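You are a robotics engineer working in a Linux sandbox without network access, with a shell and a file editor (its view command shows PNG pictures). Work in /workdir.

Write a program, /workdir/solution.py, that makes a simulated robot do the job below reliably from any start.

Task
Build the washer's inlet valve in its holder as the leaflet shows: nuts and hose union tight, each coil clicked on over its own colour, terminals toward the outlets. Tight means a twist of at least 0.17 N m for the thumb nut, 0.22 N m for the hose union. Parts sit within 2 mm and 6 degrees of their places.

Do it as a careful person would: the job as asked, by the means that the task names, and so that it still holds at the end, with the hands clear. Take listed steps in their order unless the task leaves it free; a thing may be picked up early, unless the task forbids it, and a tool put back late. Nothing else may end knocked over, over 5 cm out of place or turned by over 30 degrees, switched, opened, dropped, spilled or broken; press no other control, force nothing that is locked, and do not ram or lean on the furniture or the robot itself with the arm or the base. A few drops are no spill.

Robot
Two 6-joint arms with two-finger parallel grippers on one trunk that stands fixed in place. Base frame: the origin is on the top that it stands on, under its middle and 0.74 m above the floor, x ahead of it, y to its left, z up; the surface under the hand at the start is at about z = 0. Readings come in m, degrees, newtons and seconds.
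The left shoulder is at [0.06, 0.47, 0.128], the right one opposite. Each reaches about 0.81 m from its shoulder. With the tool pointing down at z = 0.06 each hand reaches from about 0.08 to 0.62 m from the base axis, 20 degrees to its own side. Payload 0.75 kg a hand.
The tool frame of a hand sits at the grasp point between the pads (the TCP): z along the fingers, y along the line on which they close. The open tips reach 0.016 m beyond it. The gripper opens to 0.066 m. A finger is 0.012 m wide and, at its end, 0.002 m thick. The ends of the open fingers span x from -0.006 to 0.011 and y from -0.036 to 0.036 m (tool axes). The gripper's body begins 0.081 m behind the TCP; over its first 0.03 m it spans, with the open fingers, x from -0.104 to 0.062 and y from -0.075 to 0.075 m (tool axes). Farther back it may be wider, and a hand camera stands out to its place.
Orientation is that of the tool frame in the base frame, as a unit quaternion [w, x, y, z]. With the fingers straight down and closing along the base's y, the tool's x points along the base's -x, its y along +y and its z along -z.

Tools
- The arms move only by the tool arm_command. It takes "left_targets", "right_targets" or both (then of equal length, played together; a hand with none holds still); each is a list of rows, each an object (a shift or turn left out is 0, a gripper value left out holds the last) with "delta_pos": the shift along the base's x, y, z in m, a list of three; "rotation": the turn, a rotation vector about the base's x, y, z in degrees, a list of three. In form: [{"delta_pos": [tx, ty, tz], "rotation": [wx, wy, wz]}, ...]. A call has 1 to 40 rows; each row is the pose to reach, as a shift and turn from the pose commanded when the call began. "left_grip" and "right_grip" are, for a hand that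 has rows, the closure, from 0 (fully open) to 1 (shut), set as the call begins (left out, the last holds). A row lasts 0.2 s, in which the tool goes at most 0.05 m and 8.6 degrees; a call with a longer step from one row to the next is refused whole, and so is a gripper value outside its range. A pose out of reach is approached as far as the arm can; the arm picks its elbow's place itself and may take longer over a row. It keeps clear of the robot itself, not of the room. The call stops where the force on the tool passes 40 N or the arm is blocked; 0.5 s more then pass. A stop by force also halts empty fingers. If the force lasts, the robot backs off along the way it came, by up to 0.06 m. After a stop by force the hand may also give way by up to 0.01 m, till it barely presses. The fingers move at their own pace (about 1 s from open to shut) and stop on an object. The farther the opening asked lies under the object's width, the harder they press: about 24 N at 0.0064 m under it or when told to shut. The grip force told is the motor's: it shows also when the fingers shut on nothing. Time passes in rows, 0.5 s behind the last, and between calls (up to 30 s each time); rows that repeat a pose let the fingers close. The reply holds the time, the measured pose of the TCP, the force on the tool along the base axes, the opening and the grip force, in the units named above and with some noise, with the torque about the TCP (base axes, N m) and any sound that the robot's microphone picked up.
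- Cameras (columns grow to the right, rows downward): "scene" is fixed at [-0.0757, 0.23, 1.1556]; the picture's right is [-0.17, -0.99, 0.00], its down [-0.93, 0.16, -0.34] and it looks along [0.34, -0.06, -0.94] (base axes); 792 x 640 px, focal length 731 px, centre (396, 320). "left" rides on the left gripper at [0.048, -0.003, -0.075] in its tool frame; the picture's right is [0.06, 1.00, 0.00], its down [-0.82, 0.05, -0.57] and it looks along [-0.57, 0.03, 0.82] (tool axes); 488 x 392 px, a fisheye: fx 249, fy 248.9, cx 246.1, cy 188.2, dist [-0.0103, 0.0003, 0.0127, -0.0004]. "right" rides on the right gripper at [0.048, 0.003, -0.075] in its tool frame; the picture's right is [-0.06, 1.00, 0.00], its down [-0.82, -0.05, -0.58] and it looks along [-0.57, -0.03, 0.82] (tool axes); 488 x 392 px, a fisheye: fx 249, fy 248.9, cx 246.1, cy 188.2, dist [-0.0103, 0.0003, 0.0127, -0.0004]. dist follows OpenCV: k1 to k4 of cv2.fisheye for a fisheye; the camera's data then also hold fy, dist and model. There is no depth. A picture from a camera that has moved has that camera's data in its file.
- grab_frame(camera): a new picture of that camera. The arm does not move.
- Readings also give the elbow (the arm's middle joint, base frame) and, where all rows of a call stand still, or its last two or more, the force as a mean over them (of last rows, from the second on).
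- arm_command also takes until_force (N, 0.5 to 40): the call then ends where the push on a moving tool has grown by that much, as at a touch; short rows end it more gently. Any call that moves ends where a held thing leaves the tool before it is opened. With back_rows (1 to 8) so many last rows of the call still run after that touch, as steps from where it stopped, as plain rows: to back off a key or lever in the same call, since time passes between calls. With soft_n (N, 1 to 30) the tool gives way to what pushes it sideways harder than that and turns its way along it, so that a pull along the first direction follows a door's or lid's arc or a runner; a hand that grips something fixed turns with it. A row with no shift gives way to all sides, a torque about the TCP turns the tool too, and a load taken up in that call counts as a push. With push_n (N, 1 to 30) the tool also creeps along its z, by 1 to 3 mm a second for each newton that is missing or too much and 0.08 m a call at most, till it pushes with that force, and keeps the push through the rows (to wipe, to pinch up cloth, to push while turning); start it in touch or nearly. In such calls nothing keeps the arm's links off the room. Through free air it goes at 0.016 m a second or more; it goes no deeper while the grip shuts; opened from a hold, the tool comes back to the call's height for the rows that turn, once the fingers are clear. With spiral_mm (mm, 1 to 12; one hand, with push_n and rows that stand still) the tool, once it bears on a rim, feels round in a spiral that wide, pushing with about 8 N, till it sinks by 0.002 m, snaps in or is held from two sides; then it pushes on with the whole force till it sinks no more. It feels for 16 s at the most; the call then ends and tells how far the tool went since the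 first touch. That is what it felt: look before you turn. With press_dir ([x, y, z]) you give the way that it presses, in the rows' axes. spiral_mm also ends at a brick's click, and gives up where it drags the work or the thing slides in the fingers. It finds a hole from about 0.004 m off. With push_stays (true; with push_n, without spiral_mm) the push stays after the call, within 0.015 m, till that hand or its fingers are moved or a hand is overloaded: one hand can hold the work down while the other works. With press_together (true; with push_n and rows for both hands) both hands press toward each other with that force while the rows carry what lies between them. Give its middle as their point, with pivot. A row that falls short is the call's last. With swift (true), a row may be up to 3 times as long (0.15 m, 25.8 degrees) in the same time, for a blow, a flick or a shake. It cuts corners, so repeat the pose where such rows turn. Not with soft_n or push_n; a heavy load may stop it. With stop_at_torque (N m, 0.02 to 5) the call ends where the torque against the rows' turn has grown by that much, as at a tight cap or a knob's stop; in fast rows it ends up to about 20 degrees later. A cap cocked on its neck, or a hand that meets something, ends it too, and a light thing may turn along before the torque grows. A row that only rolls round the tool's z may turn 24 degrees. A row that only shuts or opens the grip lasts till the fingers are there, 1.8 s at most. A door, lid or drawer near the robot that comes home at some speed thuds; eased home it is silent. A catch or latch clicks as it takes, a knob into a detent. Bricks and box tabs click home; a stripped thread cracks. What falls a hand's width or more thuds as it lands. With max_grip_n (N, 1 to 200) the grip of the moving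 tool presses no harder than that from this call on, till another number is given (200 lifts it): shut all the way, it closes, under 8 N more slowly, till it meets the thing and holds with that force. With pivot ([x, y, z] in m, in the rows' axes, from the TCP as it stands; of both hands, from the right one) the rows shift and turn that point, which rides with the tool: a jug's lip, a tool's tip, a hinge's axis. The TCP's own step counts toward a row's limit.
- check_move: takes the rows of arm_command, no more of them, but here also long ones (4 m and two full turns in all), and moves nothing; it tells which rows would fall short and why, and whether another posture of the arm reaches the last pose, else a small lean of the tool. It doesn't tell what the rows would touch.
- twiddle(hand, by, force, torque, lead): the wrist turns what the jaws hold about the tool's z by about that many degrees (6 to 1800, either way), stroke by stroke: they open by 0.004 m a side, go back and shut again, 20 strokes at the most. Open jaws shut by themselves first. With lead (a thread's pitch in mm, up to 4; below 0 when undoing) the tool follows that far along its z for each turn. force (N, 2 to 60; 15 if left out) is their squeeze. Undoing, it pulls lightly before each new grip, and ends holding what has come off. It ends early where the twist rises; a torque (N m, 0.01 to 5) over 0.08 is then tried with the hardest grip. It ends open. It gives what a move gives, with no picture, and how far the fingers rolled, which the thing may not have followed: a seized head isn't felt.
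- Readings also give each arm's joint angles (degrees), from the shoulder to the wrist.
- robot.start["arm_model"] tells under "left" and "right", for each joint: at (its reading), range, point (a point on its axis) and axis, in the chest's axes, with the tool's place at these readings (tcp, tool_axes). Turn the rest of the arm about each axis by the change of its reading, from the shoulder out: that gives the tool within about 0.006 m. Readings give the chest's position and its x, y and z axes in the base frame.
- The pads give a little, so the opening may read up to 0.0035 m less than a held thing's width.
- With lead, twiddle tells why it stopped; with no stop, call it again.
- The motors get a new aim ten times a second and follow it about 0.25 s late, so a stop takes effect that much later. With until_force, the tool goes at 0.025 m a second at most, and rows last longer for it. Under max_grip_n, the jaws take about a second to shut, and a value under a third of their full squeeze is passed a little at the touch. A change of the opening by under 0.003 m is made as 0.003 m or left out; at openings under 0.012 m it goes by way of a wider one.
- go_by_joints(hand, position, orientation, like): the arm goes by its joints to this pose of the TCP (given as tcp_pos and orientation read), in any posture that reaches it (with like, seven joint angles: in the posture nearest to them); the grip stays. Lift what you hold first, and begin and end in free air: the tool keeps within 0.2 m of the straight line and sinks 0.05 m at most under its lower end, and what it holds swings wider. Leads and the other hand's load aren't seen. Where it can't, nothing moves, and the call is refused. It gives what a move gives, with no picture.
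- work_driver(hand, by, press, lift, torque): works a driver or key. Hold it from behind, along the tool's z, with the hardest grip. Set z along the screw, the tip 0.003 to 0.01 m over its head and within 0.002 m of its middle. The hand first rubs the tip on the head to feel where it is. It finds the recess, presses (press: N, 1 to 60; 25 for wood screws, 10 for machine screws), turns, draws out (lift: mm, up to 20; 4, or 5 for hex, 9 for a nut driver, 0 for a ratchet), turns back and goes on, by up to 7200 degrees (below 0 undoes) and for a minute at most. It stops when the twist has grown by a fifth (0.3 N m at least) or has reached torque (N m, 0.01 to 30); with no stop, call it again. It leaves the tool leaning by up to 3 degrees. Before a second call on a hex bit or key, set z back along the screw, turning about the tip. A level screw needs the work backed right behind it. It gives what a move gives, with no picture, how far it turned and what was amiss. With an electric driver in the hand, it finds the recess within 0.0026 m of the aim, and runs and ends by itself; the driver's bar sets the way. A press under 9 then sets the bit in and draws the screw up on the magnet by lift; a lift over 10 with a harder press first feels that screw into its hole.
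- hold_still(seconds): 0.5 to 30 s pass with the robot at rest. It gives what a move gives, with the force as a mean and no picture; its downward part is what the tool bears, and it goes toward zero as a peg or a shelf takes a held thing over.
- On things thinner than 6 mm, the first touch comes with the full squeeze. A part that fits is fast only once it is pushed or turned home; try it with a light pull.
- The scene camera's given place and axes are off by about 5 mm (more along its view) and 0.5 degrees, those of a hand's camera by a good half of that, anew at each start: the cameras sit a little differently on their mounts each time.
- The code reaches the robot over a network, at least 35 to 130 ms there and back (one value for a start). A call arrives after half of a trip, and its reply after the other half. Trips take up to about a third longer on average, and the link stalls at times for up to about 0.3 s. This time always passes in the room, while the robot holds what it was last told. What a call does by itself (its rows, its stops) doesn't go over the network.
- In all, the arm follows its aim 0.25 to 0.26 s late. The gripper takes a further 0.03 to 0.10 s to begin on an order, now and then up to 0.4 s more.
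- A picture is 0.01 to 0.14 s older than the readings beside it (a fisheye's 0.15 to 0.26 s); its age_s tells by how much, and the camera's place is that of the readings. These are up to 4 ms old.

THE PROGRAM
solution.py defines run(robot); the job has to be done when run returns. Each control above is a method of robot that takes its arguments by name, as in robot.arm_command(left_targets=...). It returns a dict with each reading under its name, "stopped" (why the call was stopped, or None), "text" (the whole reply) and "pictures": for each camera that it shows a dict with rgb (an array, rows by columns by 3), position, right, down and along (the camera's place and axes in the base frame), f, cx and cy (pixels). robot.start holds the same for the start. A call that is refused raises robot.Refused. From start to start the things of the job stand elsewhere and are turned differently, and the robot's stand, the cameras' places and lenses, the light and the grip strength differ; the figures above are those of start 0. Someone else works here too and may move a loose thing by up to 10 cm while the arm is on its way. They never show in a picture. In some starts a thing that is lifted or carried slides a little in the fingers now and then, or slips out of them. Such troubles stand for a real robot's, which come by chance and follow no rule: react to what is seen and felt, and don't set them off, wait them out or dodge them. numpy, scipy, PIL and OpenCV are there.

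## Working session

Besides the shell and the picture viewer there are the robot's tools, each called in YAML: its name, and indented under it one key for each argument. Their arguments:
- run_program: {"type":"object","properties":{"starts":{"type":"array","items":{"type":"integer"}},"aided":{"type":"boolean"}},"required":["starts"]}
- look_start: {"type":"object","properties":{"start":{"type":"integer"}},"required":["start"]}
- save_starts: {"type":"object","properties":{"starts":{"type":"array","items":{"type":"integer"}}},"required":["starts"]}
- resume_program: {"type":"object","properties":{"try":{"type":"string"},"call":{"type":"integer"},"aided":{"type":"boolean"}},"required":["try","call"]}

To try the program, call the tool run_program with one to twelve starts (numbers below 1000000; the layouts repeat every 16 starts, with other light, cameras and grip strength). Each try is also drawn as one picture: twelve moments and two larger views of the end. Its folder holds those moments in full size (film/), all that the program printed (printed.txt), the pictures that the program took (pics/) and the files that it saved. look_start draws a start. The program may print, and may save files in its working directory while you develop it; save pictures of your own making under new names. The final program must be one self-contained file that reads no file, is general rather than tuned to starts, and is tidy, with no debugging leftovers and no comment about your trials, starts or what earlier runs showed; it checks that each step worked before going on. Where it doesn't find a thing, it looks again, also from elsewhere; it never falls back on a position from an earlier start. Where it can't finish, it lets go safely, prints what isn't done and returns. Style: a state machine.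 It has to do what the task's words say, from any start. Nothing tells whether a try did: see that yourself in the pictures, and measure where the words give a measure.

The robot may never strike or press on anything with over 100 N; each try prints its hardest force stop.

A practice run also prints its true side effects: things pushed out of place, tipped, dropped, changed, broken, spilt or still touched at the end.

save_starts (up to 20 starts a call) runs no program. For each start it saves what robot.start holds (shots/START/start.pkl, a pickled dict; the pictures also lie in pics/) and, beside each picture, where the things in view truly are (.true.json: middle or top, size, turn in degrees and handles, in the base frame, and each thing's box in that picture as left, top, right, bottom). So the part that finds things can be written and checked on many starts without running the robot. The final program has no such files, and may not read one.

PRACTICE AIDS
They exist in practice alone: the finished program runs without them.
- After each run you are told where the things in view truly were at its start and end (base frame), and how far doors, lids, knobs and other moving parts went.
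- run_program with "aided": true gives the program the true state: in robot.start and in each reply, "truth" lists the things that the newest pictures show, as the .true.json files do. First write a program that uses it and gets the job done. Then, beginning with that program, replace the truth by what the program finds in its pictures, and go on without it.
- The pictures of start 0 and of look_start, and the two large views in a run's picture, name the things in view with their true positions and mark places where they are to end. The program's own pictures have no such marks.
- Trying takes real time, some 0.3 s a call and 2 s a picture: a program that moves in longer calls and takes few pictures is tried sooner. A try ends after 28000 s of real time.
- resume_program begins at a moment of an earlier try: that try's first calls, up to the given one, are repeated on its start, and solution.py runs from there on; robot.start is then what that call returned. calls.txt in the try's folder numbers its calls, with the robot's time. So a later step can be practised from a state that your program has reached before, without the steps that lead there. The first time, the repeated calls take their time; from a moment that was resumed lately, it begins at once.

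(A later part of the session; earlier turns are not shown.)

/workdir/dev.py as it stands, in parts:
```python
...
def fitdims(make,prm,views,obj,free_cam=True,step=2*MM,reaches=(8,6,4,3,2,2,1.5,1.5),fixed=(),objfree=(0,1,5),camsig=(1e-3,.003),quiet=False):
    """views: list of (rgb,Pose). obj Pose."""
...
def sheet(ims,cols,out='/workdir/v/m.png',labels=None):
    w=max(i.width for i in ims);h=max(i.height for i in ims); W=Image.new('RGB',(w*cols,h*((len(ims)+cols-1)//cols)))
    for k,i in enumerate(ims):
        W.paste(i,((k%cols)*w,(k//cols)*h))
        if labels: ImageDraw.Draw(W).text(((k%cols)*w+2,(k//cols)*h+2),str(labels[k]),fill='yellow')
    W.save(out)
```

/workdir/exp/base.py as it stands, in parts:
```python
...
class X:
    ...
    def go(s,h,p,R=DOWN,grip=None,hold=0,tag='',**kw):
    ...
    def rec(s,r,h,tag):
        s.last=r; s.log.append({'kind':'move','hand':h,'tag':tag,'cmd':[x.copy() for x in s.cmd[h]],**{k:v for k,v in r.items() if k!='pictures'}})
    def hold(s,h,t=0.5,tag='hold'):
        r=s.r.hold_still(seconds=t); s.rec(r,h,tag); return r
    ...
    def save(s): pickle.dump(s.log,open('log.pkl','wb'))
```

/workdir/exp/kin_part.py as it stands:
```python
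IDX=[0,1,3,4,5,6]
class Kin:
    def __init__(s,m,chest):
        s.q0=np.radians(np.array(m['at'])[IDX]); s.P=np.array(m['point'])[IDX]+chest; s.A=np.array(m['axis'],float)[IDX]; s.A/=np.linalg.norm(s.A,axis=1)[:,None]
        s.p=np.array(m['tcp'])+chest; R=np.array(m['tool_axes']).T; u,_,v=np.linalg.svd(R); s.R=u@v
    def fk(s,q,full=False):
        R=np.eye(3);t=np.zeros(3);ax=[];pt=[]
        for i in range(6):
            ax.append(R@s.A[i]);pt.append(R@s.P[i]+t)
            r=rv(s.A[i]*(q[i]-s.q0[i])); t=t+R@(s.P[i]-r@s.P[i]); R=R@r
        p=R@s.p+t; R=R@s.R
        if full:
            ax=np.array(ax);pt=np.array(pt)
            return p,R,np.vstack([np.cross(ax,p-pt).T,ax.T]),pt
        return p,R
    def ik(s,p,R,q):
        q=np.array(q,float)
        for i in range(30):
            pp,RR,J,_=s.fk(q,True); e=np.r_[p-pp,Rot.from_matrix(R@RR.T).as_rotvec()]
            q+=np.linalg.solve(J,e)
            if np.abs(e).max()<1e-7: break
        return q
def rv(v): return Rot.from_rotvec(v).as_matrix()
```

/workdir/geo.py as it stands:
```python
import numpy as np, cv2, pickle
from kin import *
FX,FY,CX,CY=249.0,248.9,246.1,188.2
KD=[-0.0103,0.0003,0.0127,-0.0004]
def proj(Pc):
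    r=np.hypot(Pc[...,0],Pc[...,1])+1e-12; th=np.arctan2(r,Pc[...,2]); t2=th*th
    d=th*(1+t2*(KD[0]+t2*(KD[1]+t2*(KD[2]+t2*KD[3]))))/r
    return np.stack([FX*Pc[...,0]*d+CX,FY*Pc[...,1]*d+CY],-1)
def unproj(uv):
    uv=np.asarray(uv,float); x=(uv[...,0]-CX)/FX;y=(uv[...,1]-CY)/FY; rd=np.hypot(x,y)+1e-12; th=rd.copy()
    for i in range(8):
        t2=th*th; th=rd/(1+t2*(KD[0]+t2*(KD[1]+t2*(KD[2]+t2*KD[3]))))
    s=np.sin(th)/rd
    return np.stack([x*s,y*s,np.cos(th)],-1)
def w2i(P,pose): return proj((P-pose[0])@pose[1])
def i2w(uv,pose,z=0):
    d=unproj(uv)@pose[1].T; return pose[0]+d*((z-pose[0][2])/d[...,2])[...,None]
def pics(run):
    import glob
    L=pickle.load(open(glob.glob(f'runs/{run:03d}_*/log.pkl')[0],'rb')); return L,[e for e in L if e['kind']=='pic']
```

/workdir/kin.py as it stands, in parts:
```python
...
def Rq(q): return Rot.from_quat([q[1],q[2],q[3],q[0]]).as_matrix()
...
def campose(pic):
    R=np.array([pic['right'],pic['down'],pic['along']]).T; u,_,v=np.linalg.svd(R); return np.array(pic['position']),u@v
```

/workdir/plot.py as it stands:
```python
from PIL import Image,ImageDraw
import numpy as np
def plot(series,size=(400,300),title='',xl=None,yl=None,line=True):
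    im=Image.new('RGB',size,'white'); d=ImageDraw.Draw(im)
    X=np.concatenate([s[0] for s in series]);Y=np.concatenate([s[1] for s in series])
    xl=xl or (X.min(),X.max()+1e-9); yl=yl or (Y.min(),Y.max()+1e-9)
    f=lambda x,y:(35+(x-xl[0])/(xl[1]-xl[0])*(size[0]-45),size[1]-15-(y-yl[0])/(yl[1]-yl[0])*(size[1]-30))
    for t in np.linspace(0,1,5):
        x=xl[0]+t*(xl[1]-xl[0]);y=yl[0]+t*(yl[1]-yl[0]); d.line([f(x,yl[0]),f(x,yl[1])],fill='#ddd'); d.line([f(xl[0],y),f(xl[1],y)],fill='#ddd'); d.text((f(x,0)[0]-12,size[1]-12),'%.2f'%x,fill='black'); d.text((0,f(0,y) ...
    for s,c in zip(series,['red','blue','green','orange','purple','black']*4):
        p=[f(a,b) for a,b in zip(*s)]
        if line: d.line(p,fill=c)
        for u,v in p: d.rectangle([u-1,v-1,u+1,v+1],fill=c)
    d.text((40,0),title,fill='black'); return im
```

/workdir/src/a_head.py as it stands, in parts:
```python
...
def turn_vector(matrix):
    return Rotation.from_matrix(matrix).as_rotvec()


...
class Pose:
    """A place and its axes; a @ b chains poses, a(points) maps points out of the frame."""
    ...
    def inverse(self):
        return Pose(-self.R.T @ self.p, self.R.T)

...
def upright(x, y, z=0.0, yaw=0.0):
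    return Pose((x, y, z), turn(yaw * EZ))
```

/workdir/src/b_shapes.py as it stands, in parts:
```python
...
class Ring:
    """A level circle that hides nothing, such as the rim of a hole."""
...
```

View /workdir/v/m.png

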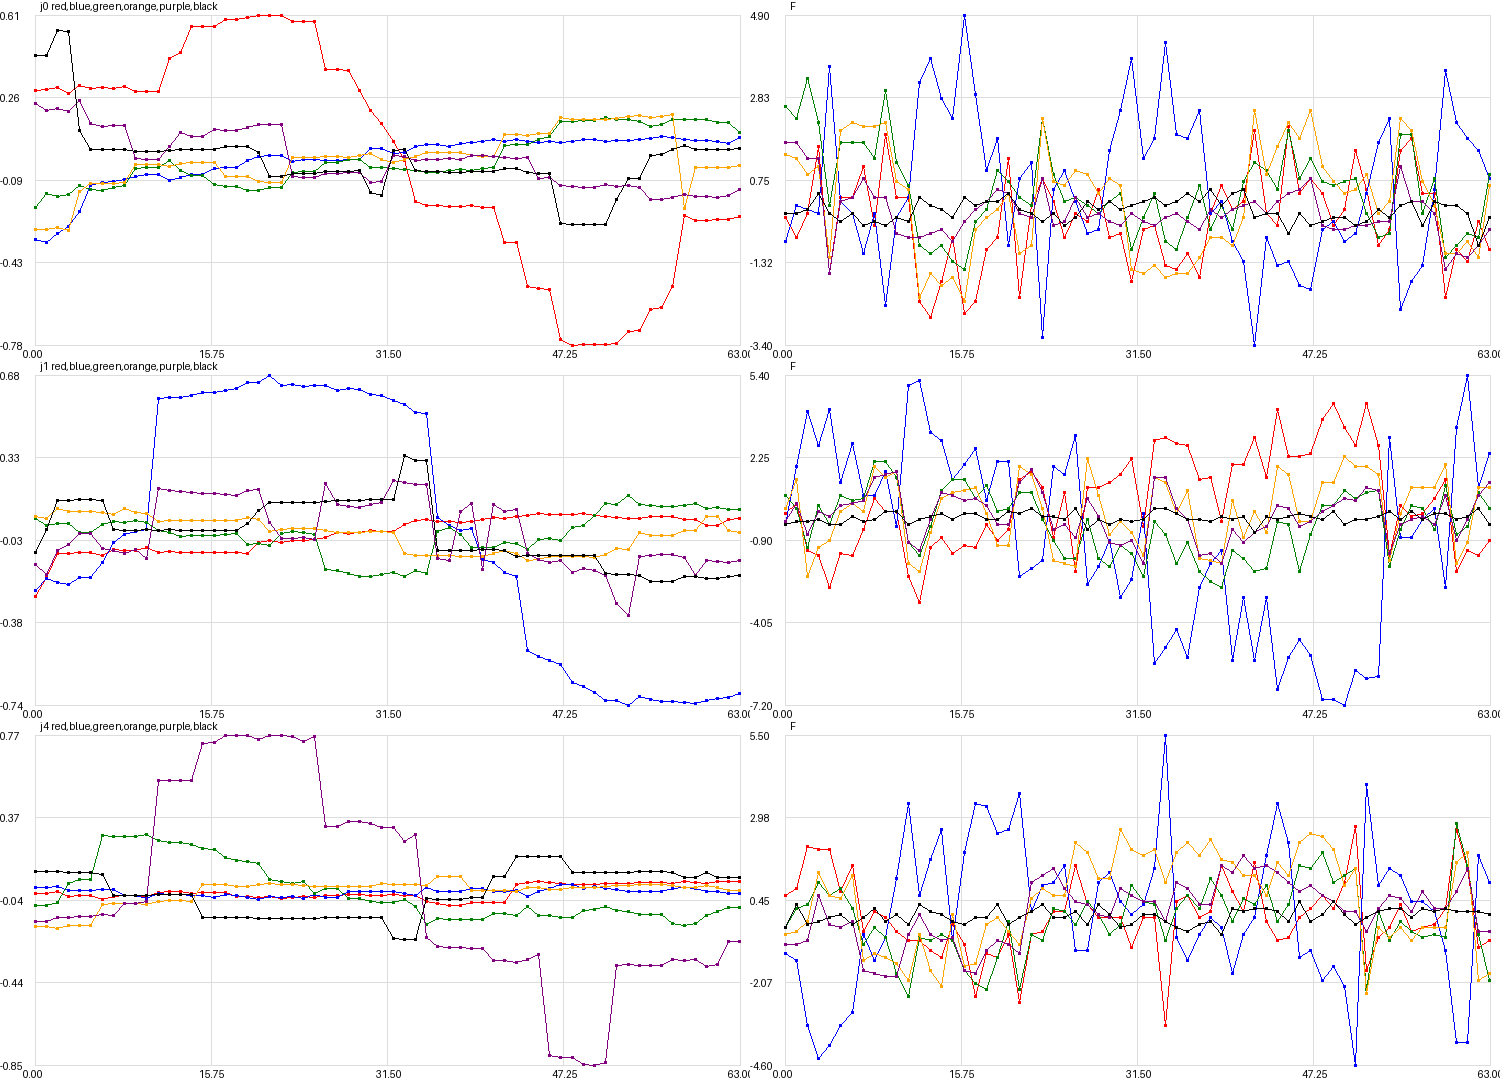

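```bash
cd /workdir; cat > exp/e5.py <<'EOF'
def run(robot):
    x=X(robot); st=robot.start
    K=Kin(st['arm_model']['left'],np.array(st['chest position']))
    x.go('right',[0.3,-0.25,0.22])
    P=np.array([0.27,0.10,0.12])
    r=x.go('left',P,hold=5)
    q0=K.ik(*x.cmd['left'],np.radians(np.array(r['left_joint angles'])[IDX]))
    for i in range(16): x.hold('left',0.5,tag=('hold',0))
    for i in range(16): x.go('left',P,tag=('zero',0))
    for i in range(16): x.go('left',P+[0.00005*(i%2),0,0],tag=('tiny',0))
    for i in range(8): x.go('left',P,hold=8,tag=('zero8',0))
    def path(Q,tag):
        p0,R0=x.cmd['left']; rows=[]
        for q in Q:
            p,R=K.fk(q); rows.append({'delta_pos':list(p-p0),'rotation':list(Rot.from_matrix(R@R0.T).as_rotvec(degrees=True))})
        r=robot.arm_command(left_targets=rows); x.cmd['left']=[p,R]; x.rec(r,'left',tag)
    db=np.radians([.3,.75,.4,.4,.4,.4])
    rng=np.random.default_rng(0)
    for i in range(16):
        s=rng.choice([-1,1],6)
        path([q0+s*db*3]*3+[q0+s*db*1.8*(-1)**(k//2+1)*(1-(k//2)/10) for k in range(20)]+[q0],('dither',0))
    for i in range(16):
        path([q0+db*4]*3+[q0-db*.8]*2+[q0],('step',0))
    for i in range(16):
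        path([q0+db*4*(1-k/10) for k in range(13)]+[q0],('ramp',0))
    x.save()
EOF
cat exp/base.py exp/kin_part.py exp/e5.py > solution.py
cat > an5.py <<'EOF'
from dev import *
from kin import *
from plot import plot
def qof(K,e,h='left'):
    q=np.radians(np.array(e[h+'_joint angles'])[IDX]); p,R,J,_=K.fk(q,True)
    A=np.vstack([J[:3]/1e-4,J[3:]/np.radians(.06),np.eye(6)/np.radians(.035)]); b=np.r_[(e[h+'_tcp_pos']-p)/1e-4,turn_vector(Rq(e[h+'_orientation'])@R.T)/np.radians(.06),np.zeros(6)]
    return np.degrees(q+np.linalg.lstsq(A,b,rcond=None)[0])
if __name__=='__main__':
    L=pickle.load(open(glob.glob('runs/%s_*/log.pkl'%sys.argv[1])[0],'rb')); K=Kin(L[0]['arm_model']['left'],np.array(L[0]['chest position']))
    E=[e for e in L if isinstance(e.get('tag'),tuple)]; Q=np.array([qof(K,e) for e in E]);F=np.array([e['left_wrist_force']+e['left_torque'] for e in E]); n=np.arange(len(E)); tags=np.array([e['tag'][0] for e in E]); P=np.array([e['left_tcp_pos'] for e in E])*1000
    for t in dict.fromkeys(tags): print(t,'q',(Q[tags==t]-Q[0]).mean(0),Q[tags==t].std(0),'p',P[tags==t].std(0),'F',F[tags==t].std(0))
    sheet([plot([(n,Q[:,k]-Q[0,k]) for k in range(6)],size=(1400,400)),plot([(n,F[:,k]*(1 if k<3 else 10)) for k in range(6)],size=(1400,300))],1)
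EOF
```

```text
(no output)
```

run_program:
  starts: [0]

```text
start 0: the program ran to its end; ended at 237 s after 106 calls; force stops 0; side effects: none; picture: runs/007_start0/film.png
truly, at the start (base frame, m): valve body middle [0.435, 0.371, 0.024], turned -92.0 degrees; diaphragm middle [0.177, 0.224, 0.008], turned -85.0 degrees; plunger middle [0.188, -0.09, 0.02], turned -123.0 degrees; guide tube middle [0.41, 0.188, 0.021], turned -79.0 degrees; diaphragm middle [0.328, 0.362, 0.008], turned -112.0 degrees; plunger middle [0.166, -0.124, 0.02], turned -123.0 degrees; guide tube middle [0.328, 0.275, 0.021], turned -99.0 degrees; diaphragm middle [0.228, 0.392, 0.008], turned -93.0 degrees; plunger middle [0.144, -0.157, 0.02], turned -123.0 degrees; guide tube middle [0.329, 0.426, 0.021], turned -105.0 degrees; clamp plate middle [0.493, -0.064, 0.016], turned -100.0 degrees; inlet strainer middle [0.19, 0.314, 0.014], turned -122.0 degrees; seal ring middle [0.118, -0.196, 0.025], turned -123.0 degrees; red coil middle [0.263, -0.257, 0.013], turned -93.0 degrees; yellow coil middle [0.327, -0.078, 0.013], turned -94.0 degrees; green coil middle [0.348, -0.135, 0.013], turned -60.0 degrees
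truly, at the end (base frame, m): valve body middle [0.435, 0.371, 0.024], turned -92.0 degrees; diaphragm middle [0.177, 0.224, 0.008], turned -85.0 degrees; plunger middle [0.188, -0.09, 0.02], turned -123.0 degrees; guide tube middle [0.41, 0.188, 0.021], turned -79.0 degrees; diaphragm middle [0.328, 0.362, 0.008], turned -112.0 degrees; plunger middle [0.166, -0.124, 0.02], turned -123.0 degrees; guide tube middle [0.328, 0.275, 0.021], turned -99.0 degrees; diaphragm middle [0.228, 0.392, 0.008], turned -93.0 degrees; plunger middle [0.144, -0.157, 0.02], turned -123.0 degrees; guide tube middle [0.329, 0.426, 0.021], turned -105.0 degrees; clamp plate middle [0.493, -0.064, 0.016], turned -100.0 degrees; inlet strainer middle [0.19, 0.314, 0.014], turned -122.0 degrees; seal ring middle [0.118, -0.196, 0.025], turned -123.0 degrees; red coil middle [0.263, -0.257, 0.013], turned -93.0 degrees; yellow coil middle [0.327, -0.078, 0.013], turned -94.0 degrees; green coil middle [0.348, -0.135, 0.013], turned -60.0 degrees
```

```bash
cd /workdir; python3 an5.py 007
```

```text
hold q [-0.    0.1   0.15 -0.   -0.09  0.  ] [0.02 0.06 0.07 0.01 0.04 0.  ] p [0.18 0.17 0.74] F [0.47 0.59 0.88 0.03 0.03 0.02]
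zero q [ 0.01  0.19  0.35  0.05 -0.39 -0.  ] [0.02 0.01 0.06 0.04 0.04 0.01] p [0.14 0.17 0.31] F [0.53 0.68 0.6  0.05 0.02 0.02]
tiny q [ 0.    0.22  0.46  0.09 -0.5  -0.  ] [0.   0.01 0.01 0.   0.   0.  ] p [0.04 0.05 0.14] F [0.41 0.51 0.77 0.03 0.03 0.02]
zero8 q [-0.01  0.27  0.47  0.08 -0.52 -0.01] [0.01 0.02 0.   0.   0.01 0.  ] p [0.09 0.05 0.16] F [0.54 0.62 0.32 0.02 0.02 0.02]
dither q [-0.18  0.79  0.18  0.2  -0.23 -0.26] [0.12 0.21 0.19 0.1  0.17 0.19] p [0.85 0.68 1.13] F [1.46 2.7  0.94 0.12 0.08 0.03]
step q [-0.41  0.71  0.34  0.19 -0.21 -0.47] [0.21 0.32 0.35 0.06 0.29 0.16] p [1.17 1.59 1.48] F [1.3  2.53 1.03 0.14 0.03 0.02]
ramp q [-0.22  1.01  0.26  0.15 -0.28 -0.42] [0.09 0.07 0.09 0.07 0.11 0.12] p [0.5  0.58 0.55] F [1.31 2.35 1.24 0.11 0.09 0.03]
```

View /workdir/v/m.png

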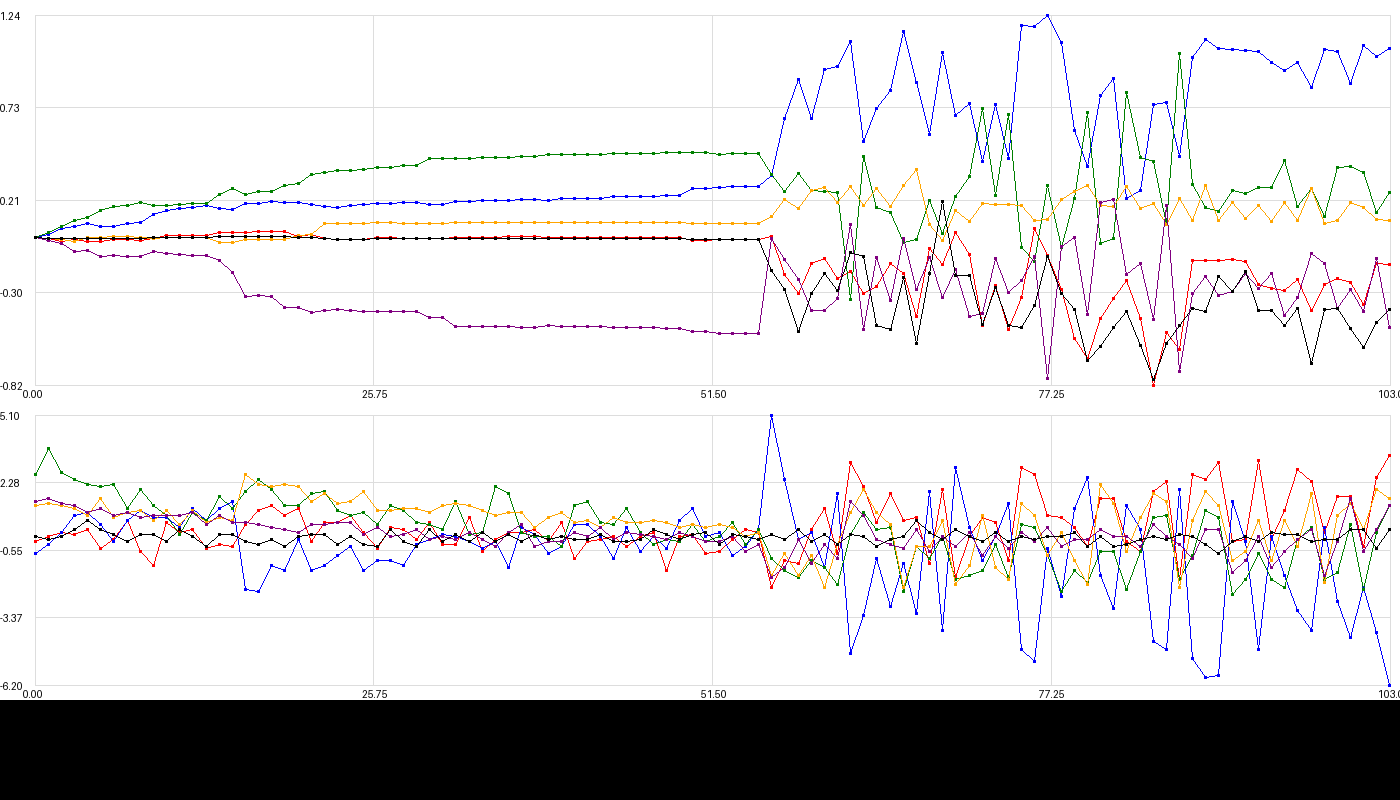

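```bash
cd /workdir; cat > exp/e6.py <<'EOF'
def run(robot):
    x=X(robot); st=robot.start
    x.go('right',[0.3,-0.25,0.22])
    P=np.array([0.27,0.10,0.12])
    r=x.go('left',P,hold=5)
    def rows(D,tag,**kw):
        r=robot.arm_command(left_targets=[{'delta_pos':[0,0,d*1e-3]} for d in D],**kw); x.rec(r,'left',(tag,0))
    for d in (.1,.2,.4,.8):
        for i in range(14): rows([d*(-1)**i],'z%g'%d)
    for i in range(10): rows(np.arange(1,17)*.05*(-1)**i,'slow.05')
    for i in range(10): rows(np.arange(1,9)*.1*(-1)**i,'slow.1')
    for i in range(14): rows([.8*(-1)**i],'uf',until_force=30)
    for i in range(14): rows([.8*(-1)**i]*5,'hold4')
    for i in range(14):
        rows([.8*(-1)**i],'pair'); rows([0],'pair')
    x.save()
EOF
cat exp/base.py exp/kin_part.py exp/e6.py > solution.py
```

```text
(no output)
```

run_program:
  starts: [0]

```text
start 0: the program ran to its end; ended at 166 s after 134 calls; force stops 0; side effects: none; picture: runs/008_start0/film.png
truly, at the start (base frame, m): valve body middle [0.435, 0.371, 0.024], turned -92.0 degrees; diaphragm middle [0.177, 0.224, 0.008], turned -85.0 degrees; plunger middle [0.188, -0.09, 0.02], turned -123.0 degrees; guide tube middle [0.41, 0.188, 0.021], turned -79.0 degrees; diaphragm middle [0.328, 0.362, 0.008], turned -112.0 degrees; plunger middle [0.166, -0.124, 0.02], turned -123.0 degrees; guide tube middle [0.328, 0.275, 0.021], turned -99.0 degrees; diaphragm middle [0.228, 0.392, 0.008], turned -93.0 degrees; plunger middle [0.144, -0.157, 0.02], turned -123.0 degrees; guide tube middle [0.329, 0.426, 0.021], turned -105.0 degrees; clamp plate middle [0.493, -0.064, 0.016], turned -100.0 degrees; inlet strainer middle [0.19, 0.314, 0.014], turned -122.0 degrees;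 seal ring middle [0.118, -0.196, 0.025], turned -123.0 degrees; red coil middle [0.263, -0.257, 0.013], turned -93.0 degrees; yellow coil middle [0.327, -0.078, 0.013], turned -94.0 degrees; green coil middle [0.348, -0.135, 0.013], turned -60.0 degrees
truly, at the end (base frame, m): valve body middle [0.435, 0.371, 0.024], turned -92.0 degrees; diaphragm middle [0.177, 0.224, 0.008], turned -85.0 degrees; plunger middle [0.188, -0.09, 0.02], turned -123.0 degrees; guide tube middle [0.41, 0.188, 0.021], turned -79.0 degrees; diaphragm middle [0.328, 0.362, 0.008], turned -112.0 degrees; plunger middle [0.166, -0.124, 0.02], turned -123.0 degrees; guide tube middle [0.328, 0.275, 0.021], turned -99.0 degrees; diaphragm middle [0.228, 0.392, 0.008], turned -93.0 degrees; plunger middle [0.144, -0.157, 0.02], turned -123.0 degrees; guide tube middle [0.329, 0.426, 0.021], turned -105.0 degrees; clamp plate middle [0.493, -0.064, 0.016], turned -100.0 degrees; inlet strainer middle [0.19, 0.314, 0.014], turned -122.0 degrees; seal ring middle [0.118, -0.196, 0.025], turned -123.0 degrees; red coil middle [0.263, -0.257, 0.013], turned -93.0 degrees; yellow coil middle [0.327, -0.078, 0.013], turned -94.0 degrees; green coil middle [0.348, -0.135, 0.013], turned -60.0 degrees
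```

```bash
cd /workdir; python3 an5.py 008
```

```text
z0.1 q [-0.02  0.08  0.05 -0.02 -0.1  -0.  ] [0.02 0.05 0.05 0.02 0.16 0.  ] p [0.24 0.31 0.55] F [0.87 1.54 0.78 0.05 0.04 0.02]
z0.2 q [ 0.    0.13  0.46 -0.11 -0.78  0.01] [0.01 0.01 0.12 0.   0.09 0.  ] p [0.17 0.27 0.56] F [0.76 1.37 0.74 0.06 0.04 0.02]
z0.4 q [-0.01  0.13  0.55 -0.1  -0.86 -0.04] [0.01 0.01 0.   0.   0.01 0.04] p [0.08 0.03 0.07] F [1.08 1.33 0.65 0.04 0.03 0.02]
z0.8 q [ 0.01  0.14  0.6  -0.16 -0.95  0.03] [0.02 0.01 0.02 0.04 0.02 0.01] p [0.05 0.06 0.1 ] F [0.73 0.63 0.72 0.08 0.06 0.02]
slow.05 q [ 0.03  0.13  0.56 -0.19 -0.91  0.02] [0.   0.01 0.03 0.   0.04 0.  ] p [0.05 0.06 0.19] F [0.86 1.29 0.85 0.09 0.04 0.03]
slow.1 q [ 0.04  0.12  0.56 -0.19 -0.86  0.02] [0.01 0.01 0.01 0.01 0.01 0.  ] p [0.05 0.06 0.07] F [0.93 1.52 0.99 0.1  0.05 0.03]
uf q [ 0.03  0.12  0.59 -0.2  -0.9   0.02] [0.   0.01 0.04 0.01 0.06 0.  ] p [0.03 0.05 0.12] F [0.82 1.3  0.52 0.06 0.04 0.02]
hold4 q [ 0.03  0.12  0.58 -0.19 -0.94  0.02] [0.01 0.01 0.02 0.   0.01 0.  ] p [0.09 0.08 0.06] F [0.8  1.05 0.74 0.08 0.05 0.02]
pair q [ 0.03  0.1   0.59 -0.2  -0.89  0.02] [0.01 0.02 0.05 0.01 0.03 0.  ] p [0.08 0.14 0.11] F [0.92 1.5  0.94 0.07 0.04 0.02]
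```

View /workdir/v/m.png

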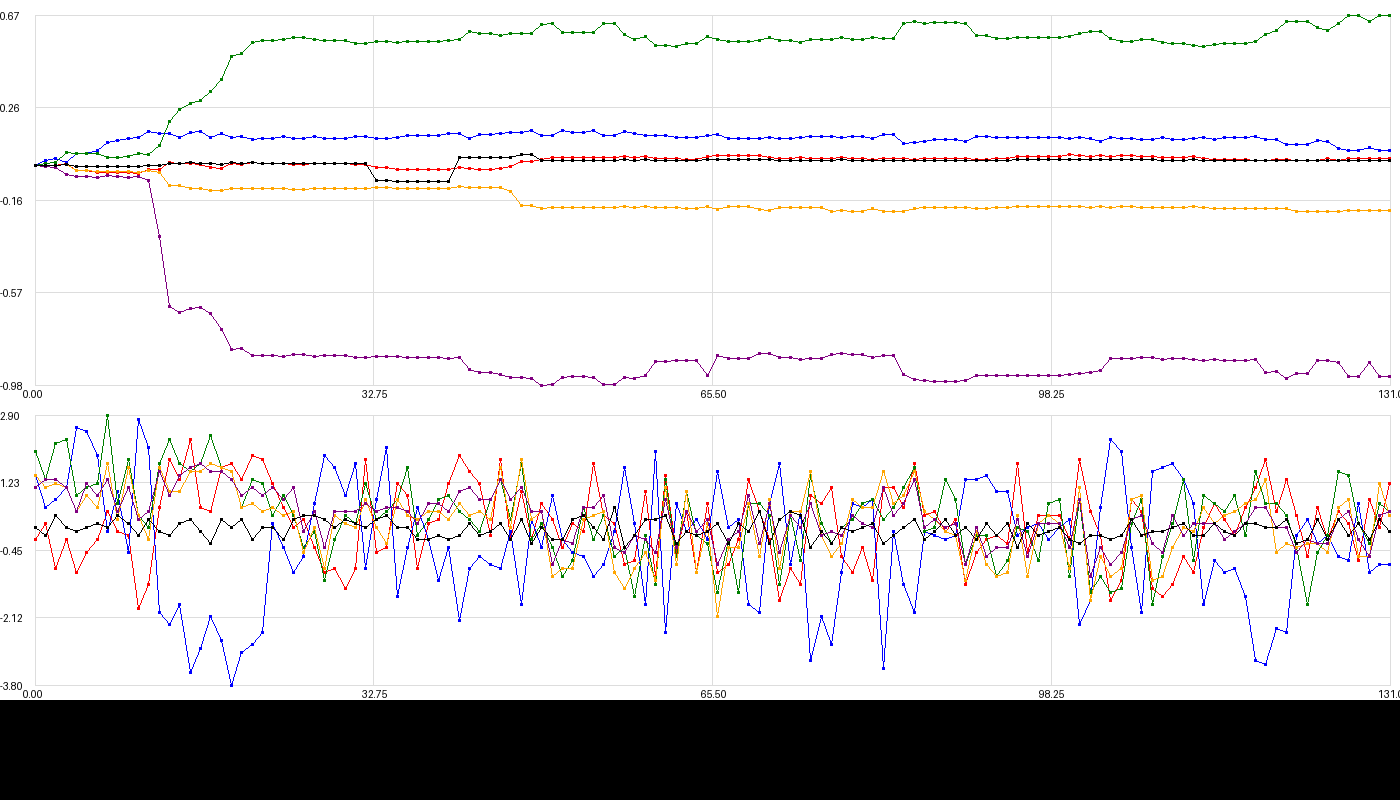

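```bash
cd /workdir
cat > t.py <<'EOF'
from an5 import *
for run in('runs/006_start0','runs/006_start1'):
    L=pickle.load(open(run+'/log.pkl','rb')); K=Kin(L[0]['arm_model']['left'],np.array(L[0]['chest position']))
    E=[e for e in L if isinstance(e.get('tag'),tuple)]; Q=np.array([qof(K,e) for e in E]);F=np.array([e['left_wrist_force']+e['left_torque'] for e in E])
    U=np.array([np.degrees(K.ik(*e['cmd'],np.radians(q))) for e,q in zip(E,Q)]); X=np.c_[U-Q,np.ones(len(U))]
    A=np.linalg.lstsq(X,F,rcond=None)[0]; print(A.T); r=F-X@A; print('res',r.std(0)); print('lead mean',(U-Q).mean(0))
    w,v=np.linalg.eigh(np.cov((r*[1,1,1,20,20,20]).T)); print(np.sqrt(w)); print(v.T)
p,R,J,pt=K.fk(np.radians(Q[0]),True); print(np.linalg.inv(J.T)); 
for lam in(.05,.1,.2): print(lam,'\n',J@np.linalg.inv(J.T@J+lam**2*np.eye(6)))
EOF
python3 t.py
```

```text
[[ 0.4  -2.26  2.84  0.63  3.16 -0.76  1.59]
 [ 0.88  4.39 -5.34 -0.05 -6.37  1.41 -2.99]
 [-0.55  1.63  3.09 -0.31  1.71 -0.49  1.42]
 [-0.07  0.01 -0.02 -0.01  0.01 -0.02 -0.01]
 [-0.13  0.06  0.1  -0.1  -0.03 -0.08  0.07]
 [-0.05  0.    0.02 -0.04  0.   -0.02  0.01]]
res [1.16 1.86 0.97 0.13 0.08 0.02]
lead mean [-0.08  0.22 -0.68  0.2   0.2  -0.06]
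[0.4  0.52 0.52 1.03 1.05 3.5 ]
[[-0.18 -0.08  0.05 -0.11  0.2  -0.95]
 [-0.38 -0.02  0.91 -0.14 -0.05  0.12]
 [ 0.77  0.51  0.34 -0.06 -0.03 -0.16]
 [ 0.35 -0.59  0.03 -0.68  0.22  0.11]
 [ 0.17 -0.39  0.05  0.11 -0.88 -0.19]
 [-0.28  0.48 -0.24 -0.7  -0.38  0.01]]
[[-1.82 -2.25  3.88  1.55  3.93  0.16  2.16]
 [ 5.64  4.18 -7.46 -1.28 -6.91 -0.52 -4.4 ]
 [-2.81  1.81  4.06  0.29  1.18  0.07  1.63]
 [-0.48 -0.    0.04  0.11 -0.08  0.03 -0.01]
 [-0.35  0.06  0.07  0.01 -0.03 -0.07 -0.01]
 [-0.05  0.    0.03 -0.05  0.02 -0.03  0.02]]
res [1.01 1.63 0.85 0.12 0.07 0.02]
lead mean [-0.08  0.38 -0.7   0.16  0.24 -0.22]
[0.42 0.48 0.51 0.94 1.11 3.14]
[[-0.21 -0.1  -0.   -0.13  0.24 -0.93]
 [-0.84 -0.45  0.13 -0.04  0.06  0.26]
 [-0.06 -0.13 -0.96  0.15  0.16  0.05]
 [ 0.28 -0.68 -0.07 -0.21 -0.63 -0.12]
 [ 0.31 -0.31  0.05 -0.6   0.63  0.21]
 [-0.26  0.46 -0.22 -0.75 -0.34  0.02]]
[[-2.07  1.57 -2.29  0.01  0.71 -2.07]
 [-1.16 -2.79  4.07  0.01 -1.29 -1.16]
 [ 0.   -0.89 -2.16  0.    3.05 -0.01]
 [ 0.23  0.56 -0.82 -0.51  1.13  0.37]
 [-0.41  0.31 -0.46  0.91  0.63 -0.66]
 [ 0.    0.   -0.   -0.01  0.    1.  ]]
0.05 
 [[-2.01  1.45 -2.07  0.01  0.61 -2.01]
 [-1.13 -2.58  3.69  0.   -1.1  -1.12]
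 [ 0.   -0.95 -1.95  0.    2.89 -0.01]
 [ 0.22  0.51 -0.71 -0.51  1.07  0.35]
 [-0.4   0.29 -0.4   0.91  0.6  -0.64]
 [-0.01  0.   -0.   -0.    0.    0.99]]
0.1 
 [[-1.85  1.2  -1.62 -0.01  0.39 -1.83]
 [-1.04 -2.13  2.89 -0.01 -0.71 -1.02]
 [ 0.   -1.05 -1.52  0.    2.53 -0.01]
 [ 0.2   0.42 -0.49 -0.5   0.93  0.33]
 [-0.35  0.23 -0.28  0.89  0.52 -0.59]
 [-0.05  0.   -0.    0.    0.    0.94]]
0.2 
 [[-1.42  0.74 -0.88 -0.06  0.08 -1.35]
 [-0.79 -1.32  1.56 -0.03 -0.14 -0.75]
 [ 0.   -1.05 -0.81  0.    1.77 -0.01]
 [ 0.13  0.28 -0.13 -0.48  0.67  0.25]
 [-0.23  0.16 -0.07  0.85  0.38 -0.45]
 [-0.15  0.   -0.    0.02  0.    0.81]]
```

```bash
cd /workdir; cat > t.py <<'EOF'
from dev import *
from plot import plot
from kin import Kin,IDX
L,P=pics(4)
def holder(L=118.2,W=73.1,y0=0,H=10.5,sx=101,sy=61,sz=11.3,sr=2.6): return [Box((-L,L),(y0-W,y0+W),(0,H))]+[Ring(sr,sz,a*sx,y0+b*sy) for a in(-1,1) for b in(-1,1)]
# dense relative pose by ECC-free approach: table texture + holder via sfm matcher
import sfm
prior=[campose(p['pic']) for p in P]
P0,poses0,cnt,M,K=pickle.load(open('sfm1.pkl','rb')); k=K['left']
d=Pose(*campose(P0[1]['pic'])).inverse@Pose(*poses0[1])
views=[(p['pic']['rgb'],Pose(*q)@d) for p,q in zip(P,prior)]
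out=[]
for v,p,q in zip(views,P,prior):
    _,o,c=fitdims(holder,{},[v],upright(.3034,.0764,0,-89.67*DEG),objfree=(),camsig=(5e-3,.03),step=1*MM,quiet=True)
    tool=Pose(k.mt,k.mR).inverse
    out.append(np.r_[((c[0]@tool)([0,0,.07])-(Pose(*q)@tool)([0,0,.07]))*1000,np.degrees(turn_vector(c[0].R@q[1].T))])
out=np.array(out); n=np.arange(len(out)); print(out.std(0)); out-=out.mean(0)
sheet([plot([(n,out[:,j]) for j in range(3)],size=(1000,250),title='mm'),plot([(n,out[:,j]) for j in range(3,6)],size=(1000,250),title='deg')],1)
EOF
python3 t.py
```

```text
[0.15 0.12 0.16 0.04 0.04 0.04]
```

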